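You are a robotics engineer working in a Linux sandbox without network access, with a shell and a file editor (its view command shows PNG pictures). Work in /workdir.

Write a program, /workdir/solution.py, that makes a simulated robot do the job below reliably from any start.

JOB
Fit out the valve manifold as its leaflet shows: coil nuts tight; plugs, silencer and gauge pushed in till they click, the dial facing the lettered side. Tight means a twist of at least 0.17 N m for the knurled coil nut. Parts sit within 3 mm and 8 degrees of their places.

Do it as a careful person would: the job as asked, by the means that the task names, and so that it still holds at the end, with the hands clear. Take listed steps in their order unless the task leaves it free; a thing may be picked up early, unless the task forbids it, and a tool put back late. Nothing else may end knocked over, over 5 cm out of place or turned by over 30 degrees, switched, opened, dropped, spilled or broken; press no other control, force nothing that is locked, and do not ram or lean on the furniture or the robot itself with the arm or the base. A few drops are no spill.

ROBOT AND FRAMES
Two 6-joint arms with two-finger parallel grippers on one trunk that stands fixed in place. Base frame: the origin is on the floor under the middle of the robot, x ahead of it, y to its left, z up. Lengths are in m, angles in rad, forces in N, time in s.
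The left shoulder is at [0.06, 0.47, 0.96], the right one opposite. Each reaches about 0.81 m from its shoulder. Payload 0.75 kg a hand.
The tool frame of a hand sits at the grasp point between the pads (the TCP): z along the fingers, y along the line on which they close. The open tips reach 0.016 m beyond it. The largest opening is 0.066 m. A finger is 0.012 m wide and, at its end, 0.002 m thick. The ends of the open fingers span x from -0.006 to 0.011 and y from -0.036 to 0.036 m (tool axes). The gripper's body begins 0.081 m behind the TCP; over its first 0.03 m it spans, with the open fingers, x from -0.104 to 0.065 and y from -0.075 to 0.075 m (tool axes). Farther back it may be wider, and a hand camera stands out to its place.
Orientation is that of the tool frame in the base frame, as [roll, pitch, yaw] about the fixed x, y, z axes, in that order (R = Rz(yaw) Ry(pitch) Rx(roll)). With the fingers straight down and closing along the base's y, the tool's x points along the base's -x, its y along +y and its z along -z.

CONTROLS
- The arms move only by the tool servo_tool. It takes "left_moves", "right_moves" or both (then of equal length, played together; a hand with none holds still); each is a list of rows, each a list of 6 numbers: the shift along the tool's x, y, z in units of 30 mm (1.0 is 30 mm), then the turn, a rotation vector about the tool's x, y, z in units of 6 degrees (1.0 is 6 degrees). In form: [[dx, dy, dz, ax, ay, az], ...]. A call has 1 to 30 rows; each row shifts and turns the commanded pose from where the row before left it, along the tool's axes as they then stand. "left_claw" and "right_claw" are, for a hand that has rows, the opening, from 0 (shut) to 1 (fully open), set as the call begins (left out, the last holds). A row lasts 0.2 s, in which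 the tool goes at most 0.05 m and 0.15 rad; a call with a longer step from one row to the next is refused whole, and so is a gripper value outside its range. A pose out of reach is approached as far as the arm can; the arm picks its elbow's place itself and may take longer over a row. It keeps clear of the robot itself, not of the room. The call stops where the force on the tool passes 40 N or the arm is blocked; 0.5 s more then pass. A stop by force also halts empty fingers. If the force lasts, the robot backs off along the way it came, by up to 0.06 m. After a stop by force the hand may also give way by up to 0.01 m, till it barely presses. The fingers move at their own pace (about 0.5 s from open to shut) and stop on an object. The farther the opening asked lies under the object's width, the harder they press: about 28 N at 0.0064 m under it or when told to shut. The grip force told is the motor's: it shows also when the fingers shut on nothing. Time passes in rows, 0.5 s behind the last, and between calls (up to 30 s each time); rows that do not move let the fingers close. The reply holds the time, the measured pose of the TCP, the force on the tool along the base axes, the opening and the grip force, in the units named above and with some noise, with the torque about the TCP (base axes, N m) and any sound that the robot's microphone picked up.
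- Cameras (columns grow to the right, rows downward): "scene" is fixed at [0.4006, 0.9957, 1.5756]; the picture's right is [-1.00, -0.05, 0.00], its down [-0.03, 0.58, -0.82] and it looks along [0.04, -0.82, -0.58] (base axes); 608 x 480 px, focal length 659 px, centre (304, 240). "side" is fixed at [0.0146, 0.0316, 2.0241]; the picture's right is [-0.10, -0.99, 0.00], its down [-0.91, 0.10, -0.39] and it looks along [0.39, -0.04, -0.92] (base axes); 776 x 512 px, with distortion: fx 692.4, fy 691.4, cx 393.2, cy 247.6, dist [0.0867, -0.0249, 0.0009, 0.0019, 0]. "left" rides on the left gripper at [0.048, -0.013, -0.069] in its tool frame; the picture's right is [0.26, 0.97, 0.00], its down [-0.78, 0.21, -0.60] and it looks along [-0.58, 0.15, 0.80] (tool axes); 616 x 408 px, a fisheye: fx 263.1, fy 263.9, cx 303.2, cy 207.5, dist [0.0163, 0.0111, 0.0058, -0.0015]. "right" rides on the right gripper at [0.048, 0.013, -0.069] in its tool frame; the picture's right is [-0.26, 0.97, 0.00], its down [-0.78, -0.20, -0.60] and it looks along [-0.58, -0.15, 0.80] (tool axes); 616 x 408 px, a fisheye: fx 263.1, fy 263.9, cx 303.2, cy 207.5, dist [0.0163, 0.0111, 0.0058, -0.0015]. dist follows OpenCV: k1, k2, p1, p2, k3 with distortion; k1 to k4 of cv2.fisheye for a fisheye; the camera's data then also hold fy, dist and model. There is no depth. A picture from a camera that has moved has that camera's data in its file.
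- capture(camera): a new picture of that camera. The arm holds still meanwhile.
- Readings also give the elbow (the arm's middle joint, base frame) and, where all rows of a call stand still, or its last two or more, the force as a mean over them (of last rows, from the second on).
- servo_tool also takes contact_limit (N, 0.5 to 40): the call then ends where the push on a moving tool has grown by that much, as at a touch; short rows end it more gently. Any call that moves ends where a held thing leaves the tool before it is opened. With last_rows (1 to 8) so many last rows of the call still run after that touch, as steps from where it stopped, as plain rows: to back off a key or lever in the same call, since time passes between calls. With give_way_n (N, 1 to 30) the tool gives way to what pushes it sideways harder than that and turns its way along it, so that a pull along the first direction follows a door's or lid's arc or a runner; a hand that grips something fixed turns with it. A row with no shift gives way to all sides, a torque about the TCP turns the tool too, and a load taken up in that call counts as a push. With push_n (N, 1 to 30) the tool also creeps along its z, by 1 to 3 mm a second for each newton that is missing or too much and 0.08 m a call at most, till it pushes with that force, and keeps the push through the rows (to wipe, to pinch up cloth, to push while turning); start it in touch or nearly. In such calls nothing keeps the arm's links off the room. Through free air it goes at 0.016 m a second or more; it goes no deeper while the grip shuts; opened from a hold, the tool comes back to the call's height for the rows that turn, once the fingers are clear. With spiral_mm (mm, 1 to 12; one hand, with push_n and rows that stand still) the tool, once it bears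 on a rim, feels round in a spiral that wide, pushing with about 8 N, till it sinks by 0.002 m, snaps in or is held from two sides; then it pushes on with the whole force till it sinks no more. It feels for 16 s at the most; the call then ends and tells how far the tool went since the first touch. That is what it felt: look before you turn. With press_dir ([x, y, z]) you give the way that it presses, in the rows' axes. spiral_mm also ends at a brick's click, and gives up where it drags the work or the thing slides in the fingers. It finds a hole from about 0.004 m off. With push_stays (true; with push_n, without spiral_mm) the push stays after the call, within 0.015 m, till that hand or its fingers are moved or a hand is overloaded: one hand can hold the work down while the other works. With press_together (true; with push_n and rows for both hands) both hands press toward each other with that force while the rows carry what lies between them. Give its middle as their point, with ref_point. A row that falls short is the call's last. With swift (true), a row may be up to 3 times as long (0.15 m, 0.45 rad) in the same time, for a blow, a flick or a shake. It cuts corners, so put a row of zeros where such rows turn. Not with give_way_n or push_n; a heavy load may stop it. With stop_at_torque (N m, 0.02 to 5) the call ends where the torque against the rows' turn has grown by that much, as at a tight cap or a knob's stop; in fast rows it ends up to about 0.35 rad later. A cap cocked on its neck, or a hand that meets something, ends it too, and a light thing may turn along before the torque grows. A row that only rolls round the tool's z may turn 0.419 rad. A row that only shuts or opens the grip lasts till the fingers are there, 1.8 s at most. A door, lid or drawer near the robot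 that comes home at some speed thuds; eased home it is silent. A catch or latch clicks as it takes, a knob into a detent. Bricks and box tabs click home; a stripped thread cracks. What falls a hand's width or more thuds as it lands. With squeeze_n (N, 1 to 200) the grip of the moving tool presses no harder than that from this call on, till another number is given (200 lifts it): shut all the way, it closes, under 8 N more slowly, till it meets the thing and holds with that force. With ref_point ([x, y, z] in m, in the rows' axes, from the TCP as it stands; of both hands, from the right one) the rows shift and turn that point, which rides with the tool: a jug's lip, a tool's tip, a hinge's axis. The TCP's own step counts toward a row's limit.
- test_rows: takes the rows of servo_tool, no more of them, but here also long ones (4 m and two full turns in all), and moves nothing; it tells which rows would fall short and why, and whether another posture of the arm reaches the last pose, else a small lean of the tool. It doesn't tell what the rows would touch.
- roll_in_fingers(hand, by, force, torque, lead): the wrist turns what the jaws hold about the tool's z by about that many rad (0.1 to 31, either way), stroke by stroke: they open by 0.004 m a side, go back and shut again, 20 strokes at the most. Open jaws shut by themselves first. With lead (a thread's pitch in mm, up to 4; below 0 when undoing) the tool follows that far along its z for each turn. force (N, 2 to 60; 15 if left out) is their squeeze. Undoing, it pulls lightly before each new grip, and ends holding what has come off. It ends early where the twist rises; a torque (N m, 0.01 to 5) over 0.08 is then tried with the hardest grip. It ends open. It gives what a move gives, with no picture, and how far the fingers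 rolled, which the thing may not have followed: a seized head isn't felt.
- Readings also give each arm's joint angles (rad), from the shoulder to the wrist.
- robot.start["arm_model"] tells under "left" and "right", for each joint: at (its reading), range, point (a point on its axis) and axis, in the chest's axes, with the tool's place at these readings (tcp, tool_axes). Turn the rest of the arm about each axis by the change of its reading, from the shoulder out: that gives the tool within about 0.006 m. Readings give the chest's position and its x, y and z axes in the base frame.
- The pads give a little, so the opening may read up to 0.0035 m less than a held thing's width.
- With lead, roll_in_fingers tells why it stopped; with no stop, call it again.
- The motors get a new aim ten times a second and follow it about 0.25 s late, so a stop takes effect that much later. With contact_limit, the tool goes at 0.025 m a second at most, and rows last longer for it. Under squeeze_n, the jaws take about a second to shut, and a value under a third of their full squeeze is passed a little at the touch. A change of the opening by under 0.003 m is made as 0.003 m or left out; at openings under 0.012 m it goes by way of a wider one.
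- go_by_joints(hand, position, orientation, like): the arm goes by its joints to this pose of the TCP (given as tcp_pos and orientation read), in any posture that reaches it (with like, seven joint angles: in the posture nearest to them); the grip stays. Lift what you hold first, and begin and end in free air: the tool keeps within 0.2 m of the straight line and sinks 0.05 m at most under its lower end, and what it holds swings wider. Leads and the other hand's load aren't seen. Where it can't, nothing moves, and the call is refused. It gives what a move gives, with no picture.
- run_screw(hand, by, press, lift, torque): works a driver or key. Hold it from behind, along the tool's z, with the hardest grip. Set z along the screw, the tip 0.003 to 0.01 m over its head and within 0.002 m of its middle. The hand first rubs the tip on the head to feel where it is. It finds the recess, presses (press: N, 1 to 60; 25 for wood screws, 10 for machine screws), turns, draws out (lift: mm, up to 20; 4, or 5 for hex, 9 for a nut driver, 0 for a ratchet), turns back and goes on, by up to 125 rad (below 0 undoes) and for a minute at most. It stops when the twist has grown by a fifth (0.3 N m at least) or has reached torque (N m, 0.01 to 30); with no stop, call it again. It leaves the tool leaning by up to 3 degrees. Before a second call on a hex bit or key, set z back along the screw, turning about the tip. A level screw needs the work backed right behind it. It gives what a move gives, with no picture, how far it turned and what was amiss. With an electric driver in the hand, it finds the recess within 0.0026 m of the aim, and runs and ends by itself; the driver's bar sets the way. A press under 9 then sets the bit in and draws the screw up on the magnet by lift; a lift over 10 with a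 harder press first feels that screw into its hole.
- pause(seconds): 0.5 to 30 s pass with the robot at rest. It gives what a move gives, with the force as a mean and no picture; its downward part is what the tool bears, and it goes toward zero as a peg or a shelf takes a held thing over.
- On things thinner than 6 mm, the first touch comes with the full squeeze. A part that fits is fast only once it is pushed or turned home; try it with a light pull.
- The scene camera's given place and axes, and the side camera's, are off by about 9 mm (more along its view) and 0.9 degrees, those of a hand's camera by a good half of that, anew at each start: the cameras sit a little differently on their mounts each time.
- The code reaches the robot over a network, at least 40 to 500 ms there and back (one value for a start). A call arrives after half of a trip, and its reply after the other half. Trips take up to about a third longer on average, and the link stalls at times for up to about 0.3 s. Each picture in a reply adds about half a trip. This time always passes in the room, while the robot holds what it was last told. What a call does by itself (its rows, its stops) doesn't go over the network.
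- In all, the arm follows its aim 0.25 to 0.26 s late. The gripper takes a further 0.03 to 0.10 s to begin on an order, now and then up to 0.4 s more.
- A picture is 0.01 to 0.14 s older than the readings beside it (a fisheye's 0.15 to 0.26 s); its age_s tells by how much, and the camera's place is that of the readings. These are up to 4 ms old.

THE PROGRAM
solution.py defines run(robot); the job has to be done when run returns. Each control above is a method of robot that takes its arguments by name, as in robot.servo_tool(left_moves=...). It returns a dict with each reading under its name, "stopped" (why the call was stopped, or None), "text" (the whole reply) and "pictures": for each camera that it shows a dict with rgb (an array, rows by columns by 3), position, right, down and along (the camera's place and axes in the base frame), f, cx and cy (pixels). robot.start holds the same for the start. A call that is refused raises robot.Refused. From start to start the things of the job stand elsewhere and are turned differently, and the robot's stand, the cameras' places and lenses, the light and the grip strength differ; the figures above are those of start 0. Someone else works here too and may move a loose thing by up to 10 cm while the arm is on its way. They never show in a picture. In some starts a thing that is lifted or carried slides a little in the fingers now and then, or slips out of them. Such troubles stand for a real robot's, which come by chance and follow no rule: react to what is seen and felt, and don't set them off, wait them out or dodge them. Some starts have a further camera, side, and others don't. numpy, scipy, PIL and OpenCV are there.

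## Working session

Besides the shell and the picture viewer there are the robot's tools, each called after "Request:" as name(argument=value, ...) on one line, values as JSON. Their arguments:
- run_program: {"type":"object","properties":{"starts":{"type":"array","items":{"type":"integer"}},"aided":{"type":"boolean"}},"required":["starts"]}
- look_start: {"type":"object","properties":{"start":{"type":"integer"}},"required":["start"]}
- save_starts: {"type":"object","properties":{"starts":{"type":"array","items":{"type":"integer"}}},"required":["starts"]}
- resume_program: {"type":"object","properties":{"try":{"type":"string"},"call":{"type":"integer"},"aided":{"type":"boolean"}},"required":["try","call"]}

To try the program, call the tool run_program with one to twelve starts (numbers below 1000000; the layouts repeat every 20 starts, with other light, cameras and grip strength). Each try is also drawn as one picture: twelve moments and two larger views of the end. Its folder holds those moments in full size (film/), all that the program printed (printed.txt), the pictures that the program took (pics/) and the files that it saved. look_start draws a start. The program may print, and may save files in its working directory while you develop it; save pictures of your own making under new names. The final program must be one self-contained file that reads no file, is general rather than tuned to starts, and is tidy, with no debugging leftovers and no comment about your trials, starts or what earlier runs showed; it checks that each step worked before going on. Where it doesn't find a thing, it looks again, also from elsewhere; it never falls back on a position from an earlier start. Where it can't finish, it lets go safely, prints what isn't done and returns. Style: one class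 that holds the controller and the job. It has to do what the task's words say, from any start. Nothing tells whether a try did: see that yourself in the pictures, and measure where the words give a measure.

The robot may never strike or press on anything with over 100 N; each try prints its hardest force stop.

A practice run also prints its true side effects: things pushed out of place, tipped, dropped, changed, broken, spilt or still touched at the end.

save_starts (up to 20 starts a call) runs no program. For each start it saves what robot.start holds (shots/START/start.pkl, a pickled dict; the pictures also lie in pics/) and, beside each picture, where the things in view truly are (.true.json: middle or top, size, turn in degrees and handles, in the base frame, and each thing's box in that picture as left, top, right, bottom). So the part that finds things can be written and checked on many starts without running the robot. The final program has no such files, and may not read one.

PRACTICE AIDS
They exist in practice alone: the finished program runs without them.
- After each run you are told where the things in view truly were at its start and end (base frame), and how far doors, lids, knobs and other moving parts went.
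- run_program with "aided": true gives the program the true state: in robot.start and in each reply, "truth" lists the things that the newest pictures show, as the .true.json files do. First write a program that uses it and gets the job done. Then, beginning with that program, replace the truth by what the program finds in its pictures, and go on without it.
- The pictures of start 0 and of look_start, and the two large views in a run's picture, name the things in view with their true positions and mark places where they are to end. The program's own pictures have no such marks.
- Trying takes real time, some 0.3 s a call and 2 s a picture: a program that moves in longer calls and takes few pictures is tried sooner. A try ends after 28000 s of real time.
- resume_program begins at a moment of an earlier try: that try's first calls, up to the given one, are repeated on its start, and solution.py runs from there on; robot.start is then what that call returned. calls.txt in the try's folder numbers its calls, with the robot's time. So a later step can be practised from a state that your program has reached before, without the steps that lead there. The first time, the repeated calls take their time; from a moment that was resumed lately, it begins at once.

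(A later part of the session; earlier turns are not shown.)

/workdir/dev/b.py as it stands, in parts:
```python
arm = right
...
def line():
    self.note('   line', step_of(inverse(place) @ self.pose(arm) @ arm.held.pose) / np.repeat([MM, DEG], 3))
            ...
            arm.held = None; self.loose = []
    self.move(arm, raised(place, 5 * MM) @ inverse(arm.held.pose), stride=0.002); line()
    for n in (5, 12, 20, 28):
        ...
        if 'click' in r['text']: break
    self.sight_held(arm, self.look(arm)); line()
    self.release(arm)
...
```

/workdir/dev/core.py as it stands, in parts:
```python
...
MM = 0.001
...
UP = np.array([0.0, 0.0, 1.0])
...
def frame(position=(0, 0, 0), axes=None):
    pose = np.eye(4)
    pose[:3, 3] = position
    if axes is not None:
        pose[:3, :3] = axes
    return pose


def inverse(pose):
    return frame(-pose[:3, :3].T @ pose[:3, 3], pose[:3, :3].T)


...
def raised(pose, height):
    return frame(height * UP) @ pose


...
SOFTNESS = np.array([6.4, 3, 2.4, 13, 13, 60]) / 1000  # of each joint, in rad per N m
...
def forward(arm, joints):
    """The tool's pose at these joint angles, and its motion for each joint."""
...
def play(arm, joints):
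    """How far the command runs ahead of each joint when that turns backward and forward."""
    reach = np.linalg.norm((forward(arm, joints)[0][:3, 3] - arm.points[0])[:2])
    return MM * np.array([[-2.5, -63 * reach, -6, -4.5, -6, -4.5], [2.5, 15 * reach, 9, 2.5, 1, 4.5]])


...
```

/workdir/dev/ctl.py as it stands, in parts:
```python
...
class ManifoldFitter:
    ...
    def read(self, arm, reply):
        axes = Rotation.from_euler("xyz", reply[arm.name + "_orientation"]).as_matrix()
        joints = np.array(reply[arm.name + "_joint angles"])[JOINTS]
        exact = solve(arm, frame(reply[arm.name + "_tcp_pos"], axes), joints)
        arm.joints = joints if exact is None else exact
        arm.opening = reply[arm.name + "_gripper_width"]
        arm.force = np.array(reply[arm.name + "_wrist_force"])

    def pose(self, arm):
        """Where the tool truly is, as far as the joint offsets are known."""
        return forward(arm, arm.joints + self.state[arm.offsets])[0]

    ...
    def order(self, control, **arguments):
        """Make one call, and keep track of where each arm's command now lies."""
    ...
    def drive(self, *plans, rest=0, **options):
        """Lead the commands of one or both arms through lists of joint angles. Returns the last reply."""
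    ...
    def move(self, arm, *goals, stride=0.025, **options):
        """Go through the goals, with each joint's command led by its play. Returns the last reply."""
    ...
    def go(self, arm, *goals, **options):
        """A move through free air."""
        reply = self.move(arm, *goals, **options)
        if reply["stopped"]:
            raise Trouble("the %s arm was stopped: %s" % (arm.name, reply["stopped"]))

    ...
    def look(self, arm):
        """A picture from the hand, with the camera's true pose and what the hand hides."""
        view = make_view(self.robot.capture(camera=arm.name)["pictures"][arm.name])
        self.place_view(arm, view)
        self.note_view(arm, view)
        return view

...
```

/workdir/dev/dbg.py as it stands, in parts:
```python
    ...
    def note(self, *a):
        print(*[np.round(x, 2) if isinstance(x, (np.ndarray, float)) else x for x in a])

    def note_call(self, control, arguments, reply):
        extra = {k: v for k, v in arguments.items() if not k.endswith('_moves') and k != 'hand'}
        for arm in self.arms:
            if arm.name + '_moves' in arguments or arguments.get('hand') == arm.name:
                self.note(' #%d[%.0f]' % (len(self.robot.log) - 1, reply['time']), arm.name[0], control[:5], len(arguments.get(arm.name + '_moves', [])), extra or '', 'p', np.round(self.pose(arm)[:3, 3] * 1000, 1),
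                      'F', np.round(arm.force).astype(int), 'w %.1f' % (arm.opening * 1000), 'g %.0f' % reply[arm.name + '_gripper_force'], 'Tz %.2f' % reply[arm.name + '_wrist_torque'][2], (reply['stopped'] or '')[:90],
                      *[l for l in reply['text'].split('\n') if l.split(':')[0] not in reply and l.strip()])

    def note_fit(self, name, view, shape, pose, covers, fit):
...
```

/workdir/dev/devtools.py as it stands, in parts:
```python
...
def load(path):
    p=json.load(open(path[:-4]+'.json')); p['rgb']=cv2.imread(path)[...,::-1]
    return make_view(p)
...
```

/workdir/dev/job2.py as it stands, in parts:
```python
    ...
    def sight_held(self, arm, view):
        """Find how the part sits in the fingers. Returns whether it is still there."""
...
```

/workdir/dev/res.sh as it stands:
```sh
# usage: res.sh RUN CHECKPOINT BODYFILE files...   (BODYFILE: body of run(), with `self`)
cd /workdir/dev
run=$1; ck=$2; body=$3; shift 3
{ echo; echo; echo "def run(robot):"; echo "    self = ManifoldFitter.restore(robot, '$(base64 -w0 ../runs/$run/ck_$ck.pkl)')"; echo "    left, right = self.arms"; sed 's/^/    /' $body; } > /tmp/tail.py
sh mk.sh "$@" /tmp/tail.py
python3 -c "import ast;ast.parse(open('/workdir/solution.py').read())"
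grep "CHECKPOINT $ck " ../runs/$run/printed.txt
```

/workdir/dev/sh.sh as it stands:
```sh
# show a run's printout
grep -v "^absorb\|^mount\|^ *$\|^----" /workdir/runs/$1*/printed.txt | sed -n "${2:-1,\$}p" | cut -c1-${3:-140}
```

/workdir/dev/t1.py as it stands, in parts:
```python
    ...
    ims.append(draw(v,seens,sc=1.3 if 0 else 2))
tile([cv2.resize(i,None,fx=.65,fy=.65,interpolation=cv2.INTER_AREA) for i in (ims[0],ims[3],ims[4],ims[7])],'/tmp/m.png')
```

```bash
cd /workdir/dev; sh sh.sh 023 20,190 200 | grep -v "^settle\|^left_\|^right_\|^chest\|^spot\|^fit.*manif" | sed "s/'press_dir.*\]}//"
```

```text
   in hand [ 0.43  0.    1.86  0.22 -0.36  0.29]
 #8[202] r servo 5  p [ 528.8 -286.   818.9] F [-1  0 -7] w 12.4 g 33 Tz 0.01 
 #9[207] r servo 19  p [371.8  -7.  842.5] F [2 2 5] w 12.4 g 33 Tz 0.02 
fit017 held plug sup 0.97 37 [372.04  -7.01 822.02] [-1.16  1.51 45.05]
   held change [-0.17  0.07 -0.69  0.03  2.06 -0.01]
   line [-1.12 -1.96 26.08 -0.47  1.77 -0.4 ]
 #11[210] r servo 3  p [369.3  -7.  829.1] F [12 17 -3] w 12.4 g 33 Tz -0.04 
fit019 held plug sup 0.97 37 [369.75  -6.7  808.65] [-0.6   0.88 45.35]
   held change [-0.03 -0.   -0.06  0.08  0.21 -0.  ]
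   line [-2.48 -0.29 13.61 -0.2   1.01 -0.13]
 #13[213] r servo 2  p [369.9  -5.2 828.6] F [10 14 -4] w 12.4 g 34 Tz -0.05 
   line [-0.4   0.61 13.02  0.04  0.11  0.06]
 #14[215] r servo 5  p [370.   -4.7 826.5] F [-1 -2 11] w 12.4 g 33 Tz -0.02 
   line [ 0.16  0.73 10.92 -0.23 -0.31  0.37]
 #15[217] r servo 8 {'push_n': 5,  p [370.   -4.7 826.2] F [-2 -3  8] w 12.4 g 33 Tz -0.01 
   line [ 0.16  0.73 10.62 -0.23 -0.31  0.37]
 #16[220] r servo 8 {'push_n': 12,  p [370.5  -4.2 826.1] F [-3 -3 12] w 12.4 g 33 Tz 0.05 
   line [ 1.    0.78 10.51 -0.09 -0.7   0.43]
 #17[222] r servo 8 {'push_n': 20,  p [372.   -2.6 825.6] F [ 1  2 23] w 12.4 g 33 Tz 0.03 
   line [ 3.43  0.91  9.97 -0.04 -1.39  0.33]
 #18[225] r servo 8 {'push_n': 28,  p [372.4  -2.4 825.4] F [-2 -3 32] w 12.4 g 33 Tz -0.05 
   line [ 4.07  0.84  9.83  0.13 -2.    0.34]
fit021 held plug sup 0.74 39 [371.2   -3.49 807.79] [-0.43  1.3  45.81]
   held change [-3.12  0.09  2.92 -0.02  3.33 -0.02]
   line [ 0.85  0.91 12.64  0.1   1.33  0.33]
 #20[228] r servo 2 {'right_claw': 0.45454545454545453} p [370.2  -5.9 801.3] F [ 2  3 10] w 30.2 g 0 Tz 0.03 
 #21[230] r servo 4  p [366.1 -12.8 818.2] F [ 0  0 -6] w 30.2 g 0 Tz -0.07 
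fit023 check sup 0.91 95 [371.01  -4.17 797.42] [-0.3  0.4 45.5]
SEATED plug [-0.28  0.18  2.18 -0.23  0.53  0.  ]
plan 3.22 [0.   0.   0.02 0.   3.14 0.  ] [ 0.53 -0.21  0.76]
 #23[244] r servo 18 {'right_claw': 0.42424242424242425} p [ 529.  -203.7  818.3] F [2 1 4] w 27.3 g 0 Tz -0.01 
fit024 plug sup 1.0 80 [ 529.54 -204.93  763.81] [-0.16 -0.04 30.  ]
 #25[248] r servo 7  p [ 527.9 -205.8  784.5] F [-2 -2  4] w 27.3 g 0 Tz 0.01 
fit025 plug sup 0.98 85 [ 528.92 -204.88  763.78] [-0.11  0.11 30.  ]
   pick miss [ 1.35 -0.28  0.93 -0.19  0.49 -0.1 ]
 #27[251] r servo 4 {'right_claw': 0.0} p [ 527.9 -206.3  783.7] F [-2 -1  5] w 12.4 g 33 Tz 0.00 
   in hand [ 1.8   0.    1.65  0.01 -0.58  0.29]
 #28[253] r servo 5  p [ 527.6 -206.9  820.4] F [ 0  0 -6] w 12.4 g 33 Tz -0.03 
 #29[257] r servo 15  p [371.4 -47.3 844.8] F [1 1 3] w 12.4 g 33 Tz 0.03 
fit026 held plug sup 0.97 36 [372.5  -46.37 824.02] [-0.91  2.08 45.28]
   held change [-0.21 -0.07 -0.8   0.05  2.36 -0.  ]
   line [ 0.22 -0.21 28.22 -0.05  2.21 -0.18]
 #31[260] r servo 4  p [370.4 -49.1 832.8] F [ 9 12 -2] w 12.4 g 33 Tz 0.01 
fit028 held plug sup 0.97 37 [371.98 -47.81 812.09] [-0.65  0.32 45.39]
   held change [-0.02  0.07  0.05  0.02 -0.1   0.  ]
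   line [-0.81 -0.95 16.65 -0.48  0.52 -0.07]
 #33[263] r servo 2  p [370.7 -47.5 830. ] F [ 9 13 -2] w 12.4 g 32 Tz 0.02 
   line [ 0.81  0.15 13.97  0.02 -0.36  0.06]
 #34[265] r servo 5  p [370.7 -47.4 826.9] F [-2 -3  9] w 12.4 g 33 Tz -0.03 
   line [ 0.98  0.26 10.86  0.06 -0.7   0.02]
 #35[268] r servo 8 {'push_n': 5,  p [370.7 -47.5 826.6] F [-2 -2  8] w 12.4 g 33 Tz -0.01 
   line [ 0.91  0.19 10.56  0.06 -0.7   0.02]
 #36[270] r servo 8 {'push_n': 12,  p [371.4 -46.9 826.3] F [-3 -3 12] w 12.4 g 33 Tz -0.07 
   line [ 1.96  0.17 10.26  0.2  -1.09 -0.03]
 #37[273] r servo 8 {'push_n': 20,  p [372.8 -45.5 825.8] F [ 1  0 21] w 12.4 g 33 Tz -0.02 
   line [ 4.25  0.15  9.83  0.25 -1.78 -0.08]
 #38[276] r servo 8 {'push_n': 28,  p [373.  -45.4 825.6] F [-3 -4 31] w 12.4 g 34 Tz -0.03 
   line [ 4.6   0.11  9.65  0.28 -2.18 -0.07]
fit030 held plug sup 0.73 40 [372.79 -45.38 807.04] [-1.22  3.62 45.38]
   held change [-3.05  0.08  2.07 -0.02  5.89 -0.01]
   line [ 1.47  0.19 11.6   0.26  3.71 -0.06]
 #40[278] r servo 2 {'right_claw': 0.45454545454545453} p [369.8 -48.9 802.7] F [1 2 5] w 30.2 g 0 Tz 0.00 
 #41[280] r servo 4  p [365.4 -55.9 822.2] F [-1 -1 -6] w 30.2 g 0 Tz 0.01 
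fit032 check sup 0.94 94 [371.74 -46.37 797.13] [-0.2   0.41 45.62]
SEATED plug [-0.27  0.26  2.39 -0.09  0.51  0.  ]
plan 0.1 [0.   0.   0.03 0.   3.14 0.  ] [ 0.6  -0.28  0.76]
 #43[289] r servo 21 {'right_claw': 0.4651515151515151} p [ 600.1 -282.7  831.9] F [3 2 4] w 30.2 g 0 Tz 0.04 
fit033 silencer sup 0.87 152 [ 601.27 -284.11  762.59] [-0.16 -0.05 15.  ]
 #45[293] r servo 9  p [ 598.4 -284.8  786.6] F [2 1 3] w 30.2 g 0 Tz -0.01 
fit034 silencer sup 0.8 142 [ 600.24 -284.24  763.4 ] [-0.36  0.33 15.  ]
   pick miss [ 1.94 -0.04  2.41 -0.25  0.48  0.16]
 #47[296] r servo 4 {'right_claw': 0.0} p [ 598.4 -284.8  785.2] F [6 2 7] w 15.4 g 33 Tz 0.00 
   in hand [ 2.09  0.    3.79 -0.15 -0.36  0.14]
 #48[298] r servo 5  p [ 595.8 -285.1  818.8] F [ 0 -1 -7] w 15.4 g 33 Tz 0.01 
 #49[303] r servo 18  p [371.9 -90.3 845.3] F [1 1 4] w 15.4 g 34 Tz 0.03 
fit035 held silencer sup 0.82 98 [373.23 -89.11 823.55] [-0.31 -0.69 45.36]
   held change [-0.22  0.04  0.02 -0.12 -0.45 -0.  ]
   line [-0.89 -1.22 27.74 -0.53 -0.52 -0.03]
 #51[306] r servo 4  p [371.6 -87.9 837.9] F [-7 -9  1] w 15.4 g 33 Tz -0.01 
fit037 held silencer sup 0.81 98 [372.66 -86.73 815.88] [-0.34  0.47 45.46]
   held change [-0.02 -0.02 -0.25  0.04  0.64  0.  ]
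   line [ 1.14  0.47 20.13 -0.12  0.53  0.01]
 #53[309] r servo 3  p [371.6 -88.4 831.5] F [2 2 4] w 15.4 g 33 Tz -0.03 
   line [ 1.17  0.2  13.63  0.05 -0.26  0.04]
 #54[311] r servo 5  p [371.4 -89.1 828.6] F [ 1  3 16] w 15.4 g 33 Tz -0.02 
   line [ 0.55 -0.14 10.76  0.11 -0.36  0.16]
 #55[314] r servo 8 {'push_n': 5,  p [371.1 -89.5 820.5] F [0 2 9] w 15.4 g 33 Tz -0.01 
   line [ 0.05 -0.26  2.66  0.12 -0.36  0.06]
 #56[316] r servo 8 {'push_n': 12,  p [370.7 -89.6 819.4] F [-4 -4 13] w 15.4 g 33 Tz -0.04 
   line [-0.27 -0.04  1.5   0.13 -0.48  0.07]
 #57[319] r servo 8 {'push_n': 20,  p [370.8 -89.5 819.3] F [-3 -1 24] w 15.4 g 33 Tz -0.05 
   line [-0.06 -0.02  1.44  0.15 -0.65  0.07]
 #58[321] r servo 8 {'push_n': 28,  p [371.  -89.3 819.3] F [-5 -6 32] w 15.4 g 33 Tz -0.06 
   line [ 0.33 -0.    1.42  0.17 -0.94  0.08]
fit039 held silencer sup 0.75 99 [371.85 -88.08 797.87] [ 0.2   0.27 45.54]
   held change [-0.63  0.06  0.62  0.11  1.1   0.  ]
   line [-0.31  0.06  2.03  0.28  0.17  0.09]
 #60[324] r servo 2 {'right_claw': 0.4954545454545454} p [369.3 -89.9 801.7] F [0 1 3] w 32.4 g 0 Tz -0.02 
 #61[326] r servo 4  p [365.1 -96.6 822.7] F [ 0  0 -5] w 32.4 g 0 Tz -0.05 
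fit041 check sup 0.81 123 [372.17 -87.91 796.47] [-0.22 -0.43 45.72]
SEATED silencer [-0.    0.15  1.62 -0.23 -0.06  0.  ]
plan 7.95 [-0.    0.    0.04  0.    2.79  0.  ] [ 0.6  -0.2   0.76]
 #63[333] r servo 17 {'right_claw': 0.8136363636363637} p [ 595.7 -204.6  848.2] F [2 2 3] w 53.5 g 0 Tz -0.06 
fit042 gauge sup 0.91 118 [ 599.73 -204.    763.82] [-0.02 -0.13  0.88]
 #65[336] r servo 9  p [ 592.9 -205.6  799.8] F [0 0 5] w 53.5 g 0 Tz -0.06 
fit043 gauge sup 0.87 126 [ 599.1  -203.71  764.17] [ 0.02 -0.21  1.02]
   pick miss [ 3.34 -1.81  2.65  0.23  0.55 -0.09]
 #67[340] r servo 4 {'right_claw': 0.0} p [ 593.1 -206.1  799.4] F [-7 -4  6] w 38.3 g 33 Tz 0.04 
   in hand [ 2.53  0.    4.15  0.31 -0.66  0.07]
 #68[342] r servo 5  p [ 590.1 -206.9  833.2] F [ 1  0 -8] w 38.3 g 33 Tz -0.01 
 #69[347] r servo 20  p [364.3  42.  854.6] F [0 0 2] w 38.3 g 33 Tz -0.07 
fit044 held gauge sup 0.84 119 [372.02  41.86 819.93] [-0.56 -2.65  0.44]
   held change [ 1.42  0.19  0.49 -0.16 -2.28 -0.1 ]
   line [ 0.23 -2.46 23.3  -0.58 -2.62 -0.18]
 #71[350] r servo 3  p [364.8  43.1 848.3] F [ -9 -19  -2] w 38.3 g 33 Tz 0.06 
fit046 held gauge sup 0.81 119 [371.04  42.94 813.37] [-0.44 -0.18  0.43]
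   held change [-0.01 -0.01  0.01 -0.01 -0.01 -0.08]
   line [-0.62 -1.12 17.43 -0.45 -0.15 -0.13]
 #73[352] r servo 3  p [365.5  42.6 841.3] F [-3 -5  2] w 38.3 g 33 Tz -0.09 
   line [-0.31 -1.7  10.62 -0.5   0.34  0.16]
 #74[354] r servo 3  p [365.9  43.3 833. ] F [ 5 12 11] w 38.3 g 33 Tz -0.05 
   line [ 0.38 -0.83  2.33 -0.34 -0.14  0.5 ]
 #75[356] r servo 8 {'push_n': 5,  p [365.8  43.3 833.1] F [3 8 8] w 38.3 g 33 Tz -0.10 
   line [ 0.43 -0.8   2.46 -0.33 -0.25  0.62]
 #76[359] r servo 8 {'push_n': 12,  p [366.2  43.6 832.3] F [-5 -9 10] w 38.3 g 33 Tz 0.09 
   line [ 0.93 -0.37  1.64 -0.2  -0.52  0.77]
 #77[362] r servo 8 {'push_n': 20,  p [367.3  45.2 823.6] F [-3 -4 16] w 35.9 g 31 Tz -0.04 
   line [ 2.33  1.73 -6.97  0.87 -0.88  0.18]
 #78[365] r servo 8 {'push_n': 28,  p [370.3  45.7 803.6] F [ -9 -19  18] w 31.6 g 32 Tz 0.18 
   line [  5.83   2.79 -26.9    1.75  -1.81   0.08]
fit048 held gauge sup 0.11 92 [372.29  46.97 765.39] [ 1.79 -1.94  0.69]
   held change [-5.28 -0.06 -3.26  0.03 -0.14  0.05]
   line [  5.83   2.79 -26.9    1.75  -1.81   0.08]
 #80[368] r servo 2 {'right_claw': 0.843939393939394} p [368.   51.6 804.5] F [ 5 11 17] w 54.8 g 0 Tz -0.10 
 #81[370] r servo 4  p [360.1  41.2 808.7] F [ 0  0 -7] w 55.1 g 0 Tz 0.07 
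fit050 check sup 0.78 128 [371.68  44.19 796.86] [-1.64  0.09  0.89]
SEATED gauge [ 0.51  0.29  1.72 -1.64  0.09  0.35]
```

```bash
cd /workdir/dev; python3 - <<'E'
import pickle,glob
for run in ('021','023','018'):
    log=pickle.load(open(glob.glob('../runs/%s*/log.pkl'%run)[0],'rb'))
    base=set(log[0][2].keys())
    for i,(n,kw,r) in enumerate(log):
        extra={k:r[k] for k in r if k not in base and 'mean force' not in k and k not in('stopped','text','pictures')}
        if extra: print(run,i,n,extra)
print(log[5][2]['text'])
E
```

```text
021 1 servo_tool {"left joints allow a turn about the tool's z of": [2.967, -2.967]}
021 3 servo_tool {"left joints allow a turn about the tool's z of": [2.967, -2.967]}
021 5 servo_tool {"left joints allow a turn about the tool's z of": [2.967, -2.967]}
021 6 servo_tool {"left joints allow a turn about the tool's z of": [2.967, -2.967]}
021 7 servo_tool {"left joints allow a turn about the tool's z of": [3.142, -2.967]}
021 9 servo_tool {"left joints allow a turn about the tool's z of": [3.142, -2.967]}
021 11 servo_tool {"left joints allow a turn about the tool's z of": [3.142, -2.967]}
021 12 servo_tool {"left joints allow a turn about the tool's z of": [3.142, -2.967]}
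021 13 servo_tool {"left joints allow a turn about the tool's z of": [0.175, -5.934]}
021 14 servo_tool {"left joints allow a turn about the tool's z of": [0.175, -5.934]}
021 15 servo_tool {"left joints allow a turn about the tool's z of": [2.967, -2.967]}
021 17 servo_tool {"left joints allow a turn about the tool's z of": [5.934, 0.0]}
021 18 servo_tool {"left joints allow a turn about the tool's z of": [5.934, 0.0]}
021 19 servo_tool {"left joints allow a turn about the tool's z of": [0.175, -5.934]}
021 20 servo_tool {"left joints allow a turn about the tool's z of": [0.175, -5.934]}
021 21 servo_tool {"left joints allow a turn about the tool's z of": [2.967, -2.967]}
021 23 servo_tool {"left joints allow a turn about the tool's z of": [5.934, 0.0]}
021 24 servo_tool {"left joints allow a turn about the tool's z of": [5.934, 0.0]}
021 25 servo_tool {"left joints allow a turn about the tool's z of": [0.175, -5.934]}
021 26 servo_tool {"left joints allow a turn about the tool's z of": [0.175, -5.934]}
021 27 servo_tool {"left joints allow a turn about the tool's z of": [2.967, -2.967]}
021 29 servo_tool {"left joints allow a turn about the tool's z of": [5.934, 0.0]}
021 30 servo_tool {"left joints allow a turn about the tool's z of": [5.934, 0.0]}
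021 31 servo_tool {"left joints allow a turn about the tool's z of": [0.175, -5.934]}
021 32 servo_tool {"left joints allow a turn about the tool's z of": [0.175, -5.934]}
021 33 servo_tool {"left joints allow a turn about the tool's z of": [2.967, -2.967]}
021 35 servo_tool {"left joints allow a turn about the tool's z of": [5.934, 0.0]}
021 36 servo_tool {"left joints allow a turn about the tool's z of": [5.934, 0.0]}
021 37 servo_tool {"left joints allow a turn about the tool's z of": [0.175, -5.934]}
021 38 servo_tool {"left joints allow a turn about the tool's z of": [0.175, -5.934]}
021 39 servo_tool {"left joints allow a turn about the tool's z of": [2.967, -2.967]}
021 41 servo_tool {"left joints allow a turn about the tool's z of": [5.934, 0.0]}
021 42 servo_tool {"left joints allow a turn about the tool's z of": [5.934, 0.0]}
021 43 servo_tool {"left joints allow a turn about the tool's z of": [0.175, -5.934]}
021 44 servo_tool {"left joints allow a turn about the tool's z of": [0.175, -5.934]}
021 45 servo_tool {"left joints allow a turn about the tool's z of": [2.967, -2.967]}
021 47 servo_tool {"left joints allow a turn about the tool's z of": [5.934, 0.0]}
021 48 servo_tool {"left joints allow a turn about the tool's z of": [5.934, 0.0]}
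021 49 servo_tool {"left joints allow a turn about the tool's z of": [0.175, -5.934]}
021 50 servo_tool {"left joints allow a turn about the tool's z of": [0.175, -5.934]}
021 51 servo_tool {"left joints allow a turn about the tool's z of": [2.967, -2.967]}
021 53 servo_tool {"left joints allow a turn about the tool's z of": [5.934, 0.0]}
021 54 servo_tool {"left joints allow a turn about the tool's z of": [5.934, 0.0]}
021 55 servo_tool {"left joints allow a turn about the tool's z of": [4.887, -1.047], 'stopped in row 4 (left hand)': 'the torque grew by the amount asked; the commanded pose is now the measured one'}
021 56 servo_tool {"left joints allow a turn about the tool's z of": [4.887, -1.047]}
021 57 servo_tool {"left joints allow a turn about the tool's z of": [2.967, -2.967]}
021 59 servo_tool {"left joints allow a turn about the tool's z of": [5.934, -0.175]}
021 60 servo_tool {"left joints allow a turn about the tool's z of": [5.934, -0.175]}
023 1 servo_tool {"right joints allow a turn about the tool's z of": [3.142, -2.967]}
023 2 capture {'taken': ''}
023 3 servo_tool {"right joints allow a turn about the tool's z of": [2.967, -2.967]}
023 4 capture {'taken': ''}
023 5 servo_tool {"right joints allow a turn about the tool's z of": [2.967, -2.967]}
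023 6 capture {'taken': ''}
023 7 servo_tool {"right joints allow a turn about the tool's z of": [2.967, -2.967]}
023 8 servo_tool {"right joints allow a turn about the tool's z of": [2.967, -2.967]}
023 9 servo_tool {"right joints allow a turn about the tool's z of": [2.793, -3.142]}
023 10 capture {'taken': ''}
023 11 servo_tool {"right joints allow a turn about the tool's z of": [2.793, -3.142]}
023 12 capture {'taken': ''}
023 13 servo_tool {"right joints allow a turn about the tool's z of": [2.793, -3.142]}
023 14 servo_tool {"right joints allow a turn about the tool's z of": [2.793, -3.142]}
023 15 servo_tool {"right joints allow a turn about the tool's z of": [2.793, -3.142]}
023 16 servo_tool {"right joints allow a turn about the tool's z of": [2.793, -3.142]}
023 17 servo_tool {"right joints allow a turn about the tool's z of": [2.793, -3.142]}
023 18 servo_tool {"right joints allow a turn about the tool's z of": [2.793, -3.142]}
023 19 capture {'taken': ''}
023 20 servo_tool {"right joints allow a turn about the tool's z of": [2.793, -3.142]}
023 21 servo_tool {"right joints allow a turn about the tool's z of": [2.793, -3.142]}
023 22 capture {'taken': ''}
023 23 servo_tool {"right joints allow a turn about the tool's z of": [3.142, -2.967]}
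023 24 capture {'taken': ''}
023 25 servo_tool {"right joints allow a turn about the tool's z of": [3.142, -2.967]}
023 26 capture {'taken': ''}
023 27 servo_tool {"right joints allow a turn about the tool's z of": [3.142, -2.967]}
023 28 servo_tool {"right joints allow a turn about the tool's z of": [3.142, -2.967]}
023 29 servo_tool {"right joints allow a turn about the tool's z of": [2.967, -3.142]}
023 30 capture {'taken': ''}
023 31 servo_tool {"right joints allow a turn about the tool's z of": [2.967, -3.142]}
023 32 capture {'taken': ''}
023 33 servo_tool {"right joints allow a turn about the tool's z of": [2.967, -3.142]}
023 34 servo_tool {"right joints allow a turn about the tool's z of": [2.967, -3.142]}
023 35 servo_tool {"right joints allow a turn about the tool's z of": [2.967, -3.142]}
023 36 servo_tool {"right joints allow a turn about the tool's z of": [2.967, -3.142]}
023 37 servo_tool {"right joints allow a turn about the tool's z of": [2.967, -3.142]}
023 38 servo_tool {"right joints allow a turn about the tool's z of": [2.967, -3.142]}
023 39 capture {'taken': ''}
023 40 servo_tool {"right joints allow a turn about the tool's z of": [2.967, -3.142]}
023 41 servo_tool {"right joints allow a turn about the tool's z of": [2.967, -3.142]}
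023 42 capture {'taken': ''}
023 43 servo_tool {"right joints allow a turn about the tool's z of": [2.967, -2.967]}
023 44 capture {'taken': ''}
023 45 servo_tool {"right joints allow a turn about the tool's z of": [2.967, -2.967]}
023 46 capture {'taken': ''}
023 47 servo_tool {"right joints allow a turn about the tool's z of": [2.967, -2.967]}
023 48 servo_tool {"right joints allow a turn about the tool's z of": [2.967, -2.967]}
023 49 servo_tool {"right joints allow a turn about the tool's z of": [2.967, -2.967]}
023 50 capture {'taken': ''}
023 51 servo_tool {"right joints allow a turn about the tool's z of": [2.967, -2.967]}
023 52 capture {'taken': ''}
023 53 servo_tool {"right joints allow a turn about the tool's z of": [2.967, -2.967]}
023 54 servo_tool {"right joints allow a turn about the tool's z of": [2.967, -2.967]}
023 55 servo_tool {"right joints allow a turn about the tool's z of": [2.967, -2.967]}
023 56 servo_tool {"right joints allow a turn about the tool's z of": [2.967, -2.967], 'heard': 'snap'}
023 57 servo_tool {"right joints allow a turn about the tool's z of": [2.967, -2.967]}
023 58 servo_tool {"right joints allow a turn about the tool's z of": [2.967, -2.967]}
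023 59 capture {'taken': ''}
023 60 servo_tool {"right joints allow a turn about the tool's z of": [2.967, -2.967]}
023 61 servo_tool {"right joints allow a turn about the tool's z of": [2.967, -2.967]}
023 62 capture {'taken': ''}
023 63 servo_tool {"right joints allow a turn about the tool's z of": [2.443, -3.491]}
023 64 capture {'taken': ''}
023 65 servo_tool {"right joints allow a turn about the tool's z of": [2.443, -3.491]}
023 66 capture {'taken': ''}
023 67 servo_tool {"right joints allow a turn about the tool's z of": [2.443, -3.491]}
023 68 servo_tool {"right joints allow a turn about the tool's z of": [2.443, -3.491]}
023 69 servo_tool {"right joints allow a turn about the tool's z of": [1.92, -4.189]}
023 70 capture {'taken': ''}
023 71 servo_tool {"right joints allow a turn about the tool's z of": [1.92, -4.014]}
023 72 capture {'taken': ''}
023 73 servo_tool {"right joints allow a turn about the tool's z of": [1.92, -4.014]}
023 74 servo_tool {"right joints allow a turn about the tool's z of": [1.92, -4.014]}
023 75 servo_tool {"right joints allow a turn about the tool's z of": [1.92, -4.014]}
023 76 servo_tool {"right joints allow a turn about the tool's z of": [1.92, -4.189], 'heard': 'snap'}
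023 77 servo_tool {"right joints allow a turn about the tool's z of": [1.92, -4.189]}
023 78 servo_tool {"right joints allow a turn about the tool's z of": [1.92, -4.189]}
023 79 capture {'taken': ''}
023 80 servo_tool {"right joints allow a turn about the tool's z of": [1.92, -4.189]}
023 81 servo_tool {"right joints allow a turn about the tool's z of": [1.92, -4.014]}
023 82 capture {'taken': ''}
018 1 servo_tool {"left joints allow a turn about the tool's z of": [2.967, -2.967]}
018 2 capture {'taken': ''}
018 3 servo_tool {"left joints allow a turn about the tool's z of": [4.712, -1.222]}
018 4 capture {'taken': ''}
018 5 servo_tool {"left joints allow a turn about the tool's z of": [4.712, -1.222]}
018 6 capture {'taken': ''}
018 7 servo_tool {"left joints allow a turn about the tool's z of": [4.712, -1.222]}
018 8 servo_tool {"left joints allow a turn about the tool's z of": [4.712, -1.222]}
018 9 servo_tool {"left joints allow a turn about the tool's z of": [4.712, -1.222]}
018 10 servo_tool {"left joints allow a turn about the tool's z of": [4.712, -1.222]}
018 11 servo_tool {"left joints allow a turn about the tool's z of": [4.014, -1.92]}
018 12 capture {'taken': ''}
018 13 servo_tool {"left joints allow a turn about the tool's z of": [4.014, -1.92]}
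018 14 capture {'taken': ''}
018 15 servo_tool {"left joints allow a turn about the tool's z of": [4.014, -1.92]}
018 16 servo_tool {"left joints allow a turn about the tool's z of": [4.014, -1.92]}
018 17 servo_tool {"left joints allow a turn about the tool's z of": [4.014, -1.92]}
018 18 servo_tool {"left joints allow a turn about the tool's z of": [4.014, -1.92]}
018 19 servo_tool {"left joints allow a turn about the tool's z of": [4.014, -1.92]}
018 20 servo_tool {"left joints allow a turn about the tool's z of": [3.316, -2.618]}
018 21 capture {'taken': ''}
018 22 servo_tool {"left joints allow a turn about the tool's z of": [3.316, -2.618]}
018 23 capture {'taken': ''}
018 24 servo_tool {"left joints allow a turn about the tool's z of": [3.316, -2.618]}
018 25 servo_tool {"left joints allow a turn about the tool's z of": [3.316, -2.618]}
018 26 servo_tool {"left joints allow a turn about the tool's z of": [3.316, -2.618]}
018 27 servo_tool {"left joints allow a turn about the tool's z of": [3.316, -2.618]}
018 28 servo_tool {"left joints allow a turn about the tool's z of": [3.84, -2.094]}
018 29 capture {'taken': ''}
018 30 servo_tool {"left joints allow a turn about the tool's z of": [3.84, -2.094]}
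018 31 capture {'taken': ''}
018 32 servo_tool {"left joints allow a turn about the tool's z of": [3.84, -2.094]}
018 33 servo_tool {"left joints allow a turn about the tool's z of": [3.84, -2.094]}
018 34 servo_tool {"left joints allow a turn about the tool's z of": [3.84, -2.094]}
018 35 servo_tool {"left joints allow a turn about the tool's z of": [3.84, -2.094]}
018 36 servo_tool {"left joints allow a turn about the tool's z of": [3.84, -2.094]}
018 37 servo_tool {"left joints allow a turn about the tool's z of": [1.92, -4.014]}
018 38 capture {'taken': ''}
018 39 servo_tool {"left joints allow a turn about the tool's z of": [1.92, -4.014]}
018 40 capture {'taken': ''}
018 41 servo_tool {"left joints allow a turn about the tool's z of": [1.92, -4.014]}
018 42 servo_tool {"left joints allow a turn about the tool's z of": [1.92, -4.014]}
018 43 servo_tool {"left joints allow a turn about the tool's z of": [1.92, -4.014]}
018 44 servo_tool {"left joints allow a turn about the tool's z of": [2.094, -4.014], 'stopped in row 5 (left hand)': 'the held thing left the tool; the commanded pose is now the measured one'}
018 45 servo_tool {"left joints allow a turn about the tool's z of": [2.967, -2.967]}
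018 46 capture {'taken': ''}
018 47 servo_tool {"left joints allow a turn about the tool's z of": [1.92, -4.014]}
018 48 capture {'taken': ''}
018 49 servo_tool {"left joints allow a turn about the tool's z of": [1.92, -4.014]}
018 50 capture {'taken': ''}
018 51 servo_tool {"left joints allow a turn about the tool's z of": [1.92, -4.014]}
018 52 servo_tool {"left joints allow a turn about the tool's z of": [1.92, -4.014]}
018 53 servo_tool {"left joints allow a turn about the tool's z of": [1.92, -4.014]}
018 54 servo_tool {"left joints allow a turn about the tool's z of": [1.92, -4.014]}
018 55 servo_tool {"left joints allow a turn about the tool's z of": [4.014, -1.92]}
018 56 capture {'taken': ''}
018 57 servo_tool {"left joints allow a turn about the tool's z of": [4.014, -1.92]}
018 58 capture {'taken': ''}
018 59 servo_tool {"left joints allow a turn about the tool's z of": [4.014, -1.92]}
018 60 servo_tool {"left joints allow a turn about the tool's z of": [4.189, -1.92]}
018 61 servo_tool {"left joints allow a turn about the tool's z of": [4.189, -1.92]}
018 62 servo_tool {"left joints allow a turn about the tool's z of": [4.189, -1.92]}
018 63 servo_tool {"left joints allow a turn about the tool's z of": [4.014, -1.92]}
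018 64 capture {'taken': ''}
time: 146.3
left_tcp_pos: [0.5674, 0.2623, 0.7773]
left_orientation: [3.124, 0.155, -1.864]
left_wrist_force: [3.3, -1.4, 3.4]
left_wrist_torque: [0.04, 0.26, 0.03]
left_gripper_width: 0.0437
left_gripper_force: 0.0
left_joint angles: [0.443, 0.942, 0.0, 1.018, -0.161, 1.227, 1.778]
left_elbow: [0.3109, 0.351, 1.088]
right_tcp_pos: [0.3452, -0.4239, 0.9997]
right_orientation: [3.121, -0.051, -3.091]
right_wrist_force: [3.5, 1.5, -1.9]
right_wrist_torque: [0.03, -0.06, 0.0]
right_gripper_width: 0.0343
right_gripper_force: 0.1
right_joint angles: [0.143, -0.176, 0.0, 1.97, 0.026, 1.396, 0.086]
right_elbow: [0.0659, -0.469, 1.2659]
left joints allow a turn about the tool's z of: [4.712, -1.222]
chest position: [-0.0001, 0.0001, 0.9599]
chest axes: [[1.0, 0.0, 0.0], [0.0, 1.0, 0.0], [0.0, 0.0, 1.0]]
```

```bash
cd /workdir/dev; python3 - <<'E'
import cv2,numpy as np,pickle
log=pickle.load(open('../runs/023_start6/log.pkl','rb'))
ims=[]
for i in (10,12,19,22,50,70):
    im=np.asarray(log[i][2]['pictures']['right']['rgb'])[::-1,::-1,::-1]
    ims.append(cv2.resize(im[190:340,250:370],None,fx=3.5,fy=3.5,interpolation=cv2.INTER_CUBIC))
cv2.imwrite('/tmp/m.png',np.vstack([np.hstack(ims[:3]),np.hstack(ims[3:])]))
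s=open('dbg.py').read()
s=s.replace("""*[l for l in reply['text'].split('\\n') if l.split(':')[0] not in reply and l.strip()])""","""*['%s: %s' % (k, reply[k]) for k in reply if not k.startswith(('left', 'right', 'chest', 'stopped', 'text', 'time', 'pictures'))])""")
s=s.replace("if not k.endswith('_moves') and k != 'hand'}","if not k.endswith('_moves') and k not in ('hand', 'press_dir')}\n        extra = ' '.join('%s=%.2f' % (k.split('_')[-1] if 'claw' in k else k, v) for k, v in extra.items())")
open('dbg.py','w').write(s)
E
```

```text
(no output)
```

View /tmp/m.png

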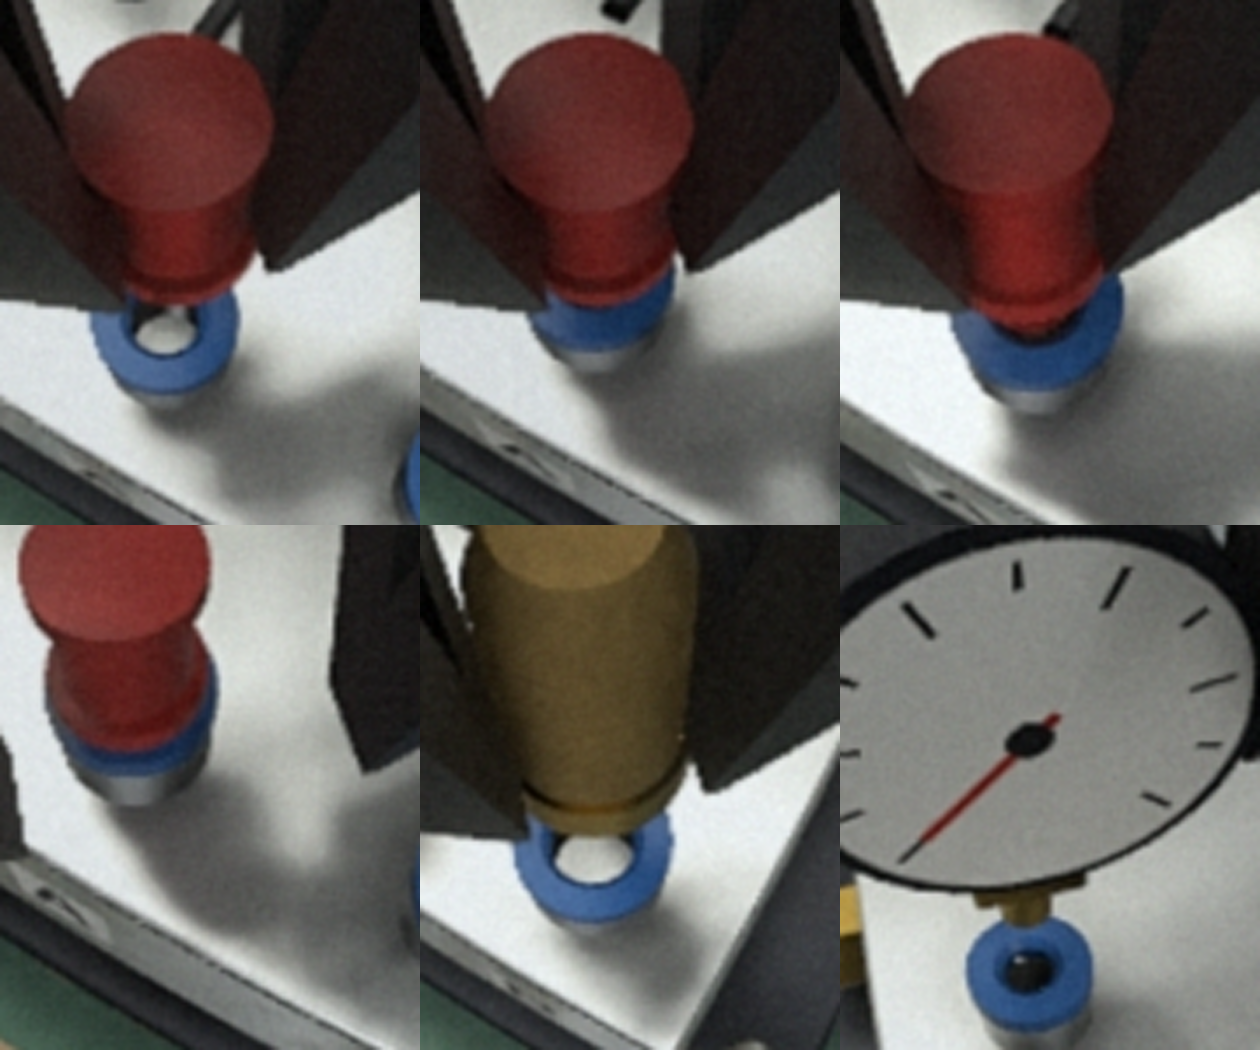

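```bash
cd /workdir/dev; python3 - <<'E'
s=open('ctl.py').read()
s=s.replace("""        arm.force = np.array(reply[arm.name + "_wrist_force"])
""","""        arm.force = np.array(reply[arm.name + "_wrist_force"])
        arm.torque = np.array(reply[arm.name + "_wrist_torque"])
""")
open('ctl.py','w').write(s)
s=open('b.py').read()
a=s.index("    self.move(arm, raised(place, 5 * MM)"); b=s.index("    self.sight_held(arm, self.look(arm)); line()")
s=s[:a]+"""    off = {'A': (1.5, 0), 'B': (0, 1.5), 'R': (-2, 1), 'P': (1.5, -1.5)}[port]
    self.go(arm, raised(place @ frame(np.r_[off, 0] * MM), 13.5 * MM) @ inverse(arm.held.pose), stride=0.002); line()
    tau0 = np.r_[arm.force, arm.torque] @ forward(arm, arm.joints)[1]; slack0 = arm.aim - arm.joints
    r = self.order('servo_tool', right_moves=[[0.0] * 6] * 3, push_n=14, spiral_mm=3, press_dir=(-UP @ self.pose(arm)[:3, :3]).tolist()); line()
    tau = np.r_[arm.force, arm.torque] @ forward(arm, arm.joints)[1]
    arm.aim = arm.joints + slack0 - SOFTNESS * (tau - tau0)
    self.note('slack', (arm.aim - arm.joints) * 1000)
    self.drive((arm, np.linspace(arm.aim, arm.joints + play(arm, arm.joints).mean(0), 4)[1:])); line()
"""+s[b:]
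open('b.py','w').write(s)
E
sh res.sh 012_start6 R b.py job1.py job2.py
```

```text
CHECKPOINT R call 77
```

Request:
resume_program(try="012_start6", call=77)

```text
start 6: the program ran to its end; ended at 351 s after 74 calls; force stops 1, the hardest at 40 N; side effects: none; picture: runs/024_start6/film.png
truly, at the start (base frame, m): solenoid coil middle [0.572, 0.267, 0.766], turned -20.0 degrees; solenoid coil middle [0.577, 0.193, 0.766], turned -98.0 degrees; solenoid coil middle [0.571, 0.121, 0.766], turned -170.0 degrees; knurled coil nut middle [0.49, 0.26, 0.755], turned -90.0 degrees; knurled coil nut middle [0.49, 0.194, 0.755], turned -90.0 degrees; knurled coil nut middle [0.49, 0.128, 0.755], turned -90.0 degrees; pressure gauge middle [0.59, -0.21, 0.787], turned -90.0 degrees; blanking plug middle [0.52, -0.21, 0.772], turned -90.0 degrees; blanking plug middle [0.52, -0.29, 0.772], turned -90.0 degrees; bronze silencer middle [0.59, -0.29, 0.78], turned -90.0 degrees; valve manifold middle [0.55, -0.03, 0.79], turned -90.0 degrees; valve kit board middle [0.52, -0.03, 0.754], turned -90.0 degrees
truly, at the end (base frame, m): solenoid coil middle [0.572, 0.267, 0.766], turned -20.0 degrees; solenoid coil middle [0.577, 0.193, 0.766], turned -98.0 degrees; solenoid coil middle [0.571, 0.121, 0.766], turned -170.0 degrees; knurled coil nut middle [0.49, 0.26, 0.755], turned -90.0 degrees; knurled coil nut middle [0.49, 0.194, 0.755], turned -90.0 degrees; knurled coil nut middle [0.49, 0.128, 0.755], turned -90.0 degrees; pressure gauge middle [0.362, 0.037, 0.82], turned -90.0 degrees; blanking plug middle [0.363, -0.053, 0.806], turned -78.0 degrees; blanking plug middle [0.362, -0.011, 0.806], turned -47.0 degrees; bronze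 silencer middle [0.363, -0.095, 0.813], turned -56.0 degrees; valve manifold middle [0.392, -0.029, 0.79], turned -90.0 degrees; valve kit board middle [0.52, -0.03, 0.754], turned -90.0 degrees; sliding jaw middle [0.61, 0.478, 0.751], turned 92.0 degrees; fixed jaw middle [0.61, 0.542, 0.751], turned 92.0 degrees; clamping knob middle [0.697, 0.458, 0.758], turned -90.0 degrees; aluminium billet middle [0.701, 0.54, 0.757], turned 2.0 degrees
at 40 N
 #73[350] r servo 4  p [367.4  41.4 879.6] F [ 1  0 -6] w 55.9 g 0 Tz 0.02  stops so far: 1, the hardest at 40 N
fit049 manifold sup 0.7 755 [400.93 -24.65 744.02] [-0.01 -0.22  1.13]
absorb 12.58 [ 15.33  11.65  -3.51 -17.47 -65.71  75.18] [401.67 -22.49 744.11  10.2 ]
fit050 check sup 0.84 118 [369.52  40.51 796.69] [-0.01 -0.11  0.6 ]
SEATED gauge [ 0.03 -0.    1.4   0.01  0.11 -0.53]
---------------------------------------------------------------------------------------------------------------------------------------------------------------------------------------------------------------------------------------------------------------------------------------------------------------------------------------------------------------------------------------------------------------------------------------------------------------------------------------------------------------------------------------------------------------------------------------------------------------------------------------------------------------------------------------------------------------------------------------------------------------------------------------------------------------------------------------------------------------------------------------------------------------------------------------------------------------------------------------------------------------------------------------------------------------------------------------------------------------------------------------------------------------------------------------------------------------------------------------------------------------------------------------------------------------------------------------------------------------------------------------------------------------------------------------------------------------------------------------------------------------------------------------------------------------------------------------------------------------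---------------------------------------------------------------------------------------------------------------------------------------------------------------------------------------------------------------------------------------------------------------------------------------------------------------------------------------------------------------------------------------------------------------------------------------------------------------------------------------------------------------------------------------------------------------------
```

```bash
cd /workdir/dev; sh sh.sh 024 1,190 260 | grep -v "^settle\|^left_\|^right_\|^chest\|^spot\|^fit\|^plan" | grep -B2 -A11 "spiral\|TROUBLE\|Error"
```

```text
 #14[210] r servo 2  p [371.   -5.  829.8] F [-11 -14   0] w 12.7 g 33 Tz -0.01 
   line [ 1.07 -0.13 12.9   0.28 -0.06 -0.08]
 #15[214] r servo 3 push_n=14.00 spiral_mm=3.00 p [370.8  -5.4 818.6] F [1 2 4] w 12.7 g 34 Tz 0.01 stopped in row 3 (right hand): it sank and bears again, or is held from two sides; the com the right tool went since the first touch: [0.0, 0.0002, -0.009]
   line [ 0.65  0.02  1.67  0.92 -0.01  0.27]
slack [ 2.06 20.51  9.5  -1.7  51.31 -1.43]
 #16[216] r servo 3  p [372.4  -3.  818.5] F [ 0 -1  0] w 12.7 g 33 Tz 0.08 
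   line [ 3.81  0.64  1.63  1.17 -1.09  0.19]
   held change [-3.69  0.18  2.05 -0.11  6.02  0.01]
   line [0.07 0.77 3.61 1.05 4.93 0.26]
 #18[218] r servo 2 claw=0.45 p [376.9   3.4 822.5] F [ 3  6 -4] w 29.7 g 0 Tz -0.03 
 #19[220] r servo 4  p [378.4   4.5 885.6] F [ 1  0 -6] w 29.7 g 0 Tz 0.01 
SEATED plug [-0.12  0.11  1.07 -0.29  0.21 -0.  ]
 #21[230] r servo 15 claw=0.42 p [ 533.7 -201.8  836.7] F [2 1 4] w 29.7 g 0 Tz 0.01 
 #23[234] r servo 10  p [ 529.2 -205.8  786.4] F [3 2 4] w 29.7 g 0 Tz -0.06 
--
 #32[250] r servo 1  p [369.  -47.  833.2] F [ -8 -12   1] w 12.7 g 33 Tz 0.04 
   line [-1.23  1.42 15.4  -0.17 -0.09 -0.21]
 #33[257] r servo 3 push_n=14.00 spiral_mm=3.00 p [369.9 -46.6 819.3] F [0 0 4] w 12.7 g 33 Tz -0.03 stopped in row 3 (right hand): it sank and bears again, or is held from two sides; the com the right tool went since the first touch: [0.001, -0.001, -0.0097]
   line [-0.27  0.98  1.54 -0.4  -0.34 -0.57]
slack [-0.53 17.6   7.    0.69 38.19 -6.65]
 #34[258] r servo 3  p [371.5 -45.3 819.6] F [3 3 1] w 12.7 g 33 Tz -0.03 
   line [ 2.08  0.85  1.83 -0.22 -1.13 -0.68]
   held change [-2.67  0.08  1.58 -0.1   4.86  0.01]
   line [-0.62  0.97  3.36 -0.29  3.73 -0.68]
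 #36[261] r servo 2 claw=0.45 p [374.4 -40.7 821.6] F [ 3  4 -5] w 29.7 g 0 Tz 0.03 
 #37[263] r servo 4  p [376.1 -39.5 880.1] F [ 0  0 -6] w 29.7 g 0 Tz 0.01 
SEATED plug [-0.13  0.12  1.53 -0.2   0.44  0.  ]
 #39[271] r servo 19 claw=0.47 p [ 602.1 -280.6  845.9] F [3 2 4] w 29.7 g 0 Tz -0.03 
 #41[276] r servo 11  p [ 601.3 -284.2  790.1] F [3 1 3] w 29.7 g 0 Tz -0.01 
--
 #50[293] r servo 2  p [370.  -89.8 834.8] F [11 12 -3] w 15.4 g 33 Tz 0.02 
   line [-2.9   0.21 12.26 -0.17  0.01  0.05]
 #51[300] r servo 3 push_n=14.00 spiral_mm=3.00 p [371.6 -88.4 824. ] F [3 3 2] w 15.4 g 33 Tz -0.01 stopped in row 3 (right hand): it sank and bears again, or is held from two sides; the com the right tool went since the first touch: [0.0004, 0.0, -0.0011] he
   line [ 0.59  0.13  1.54  0.08 -2.96  0.14]
slack [  2.36 -27.52  -4.61  -0.11 -35.61   1.84]
 #52[302] r servo 3  p [371.5 -88.9 824.3] F [ 3  5 -4] w 15.4 g 33 Tz -0.01 
   line [ 0.08 -0.12  1.76  0.05 -2.61  0.24]
   held change [-0.59  0.06  0.25  0.01  2.27  0.01]
   line [-0.52 -0.06  1.98  0.06 -0.34  0.25]
 #54[305] r servo 2 claw=0.50 p [367.6 -93.7 822.3] F [0 1 3] w 32.4 g 0 Tz -0.07 
 #55[307] r servo 4  p [364.  -98.9 853.9] F [-1  0 -6] w 32.4 g 0 Tz -0.01 
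SEATED silencer [ 0.    0.12  1.09 -0.2  -0.1   0.  ]
 #57[313] r servo 16 claw=0.81 p [ 595.2 -205.2  847.1] F [3 1 4] w 53.5 g 0 Tz -0.05 
 #59[317] r servo 9  p [ 596.8 -203.8  804.8] F [4 0 3] w 53.5 g 0 Tz -0.03 
--
 #68[333] r servo 2  p [369.3  41.9 847.5] F [ 9 20 -3] w 38.6 g 33 Tz -0.10 
   line [ 0.87 -1.61 12.13 -0.03 -0.04  0.07]
 #69[344] r servo 3 push_n=14.00 spiral_mm=3.00 p [368.2  44.4 835.8] F [ -7 -15  -3] w 38.6 g 32 Tz 0.30 stopped in row 3 (right hand): it sank and bears again, or is held from two sides; the com the right tool went since the first touch: [-0.0001, 0.0013, -0
   line [ 1.12  2.48  0.66  2.21 -1.92 -0.6 ]
slack [ 13.63 -46.73 -18.44  -3.09 -84.84  -1.52]
 #70[345] r servo 3  p [365.6  40.6 835.9] F [-2 -5  0] w 38.9 g 33 Tz -0.04 stopped in row 3 (right hand): the force on the tool passed its limit at 40 N (the reading stops so far: 1, the hardest at 40 N
   line [-1.65 -2.    0.66  1.17 -1.76 -0.39]
   held change [-0.64 -0.02  1.14 -0.06  1.41  0.34]
   line [-2.32 -2.04  1.78  1.11 -0.36 -0.03]
 #72[348] r servo 2 claw=0.84 p [366.5  42.5 838. ] F [1 3 2] w 55.9 g 0 Tz -0.10  stops so far: 1, the hardest at 40 N
 #73[350] r servo 4  p [367.4  41.4 879.6] F [ 1  0 -6] w 55.9 g 0 Tz 0.02  stops so far: 1, the hardest at 40 N
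SEATED gauge [ 0.03 -0.    1.4   0.01  0.11 -0.53]
```

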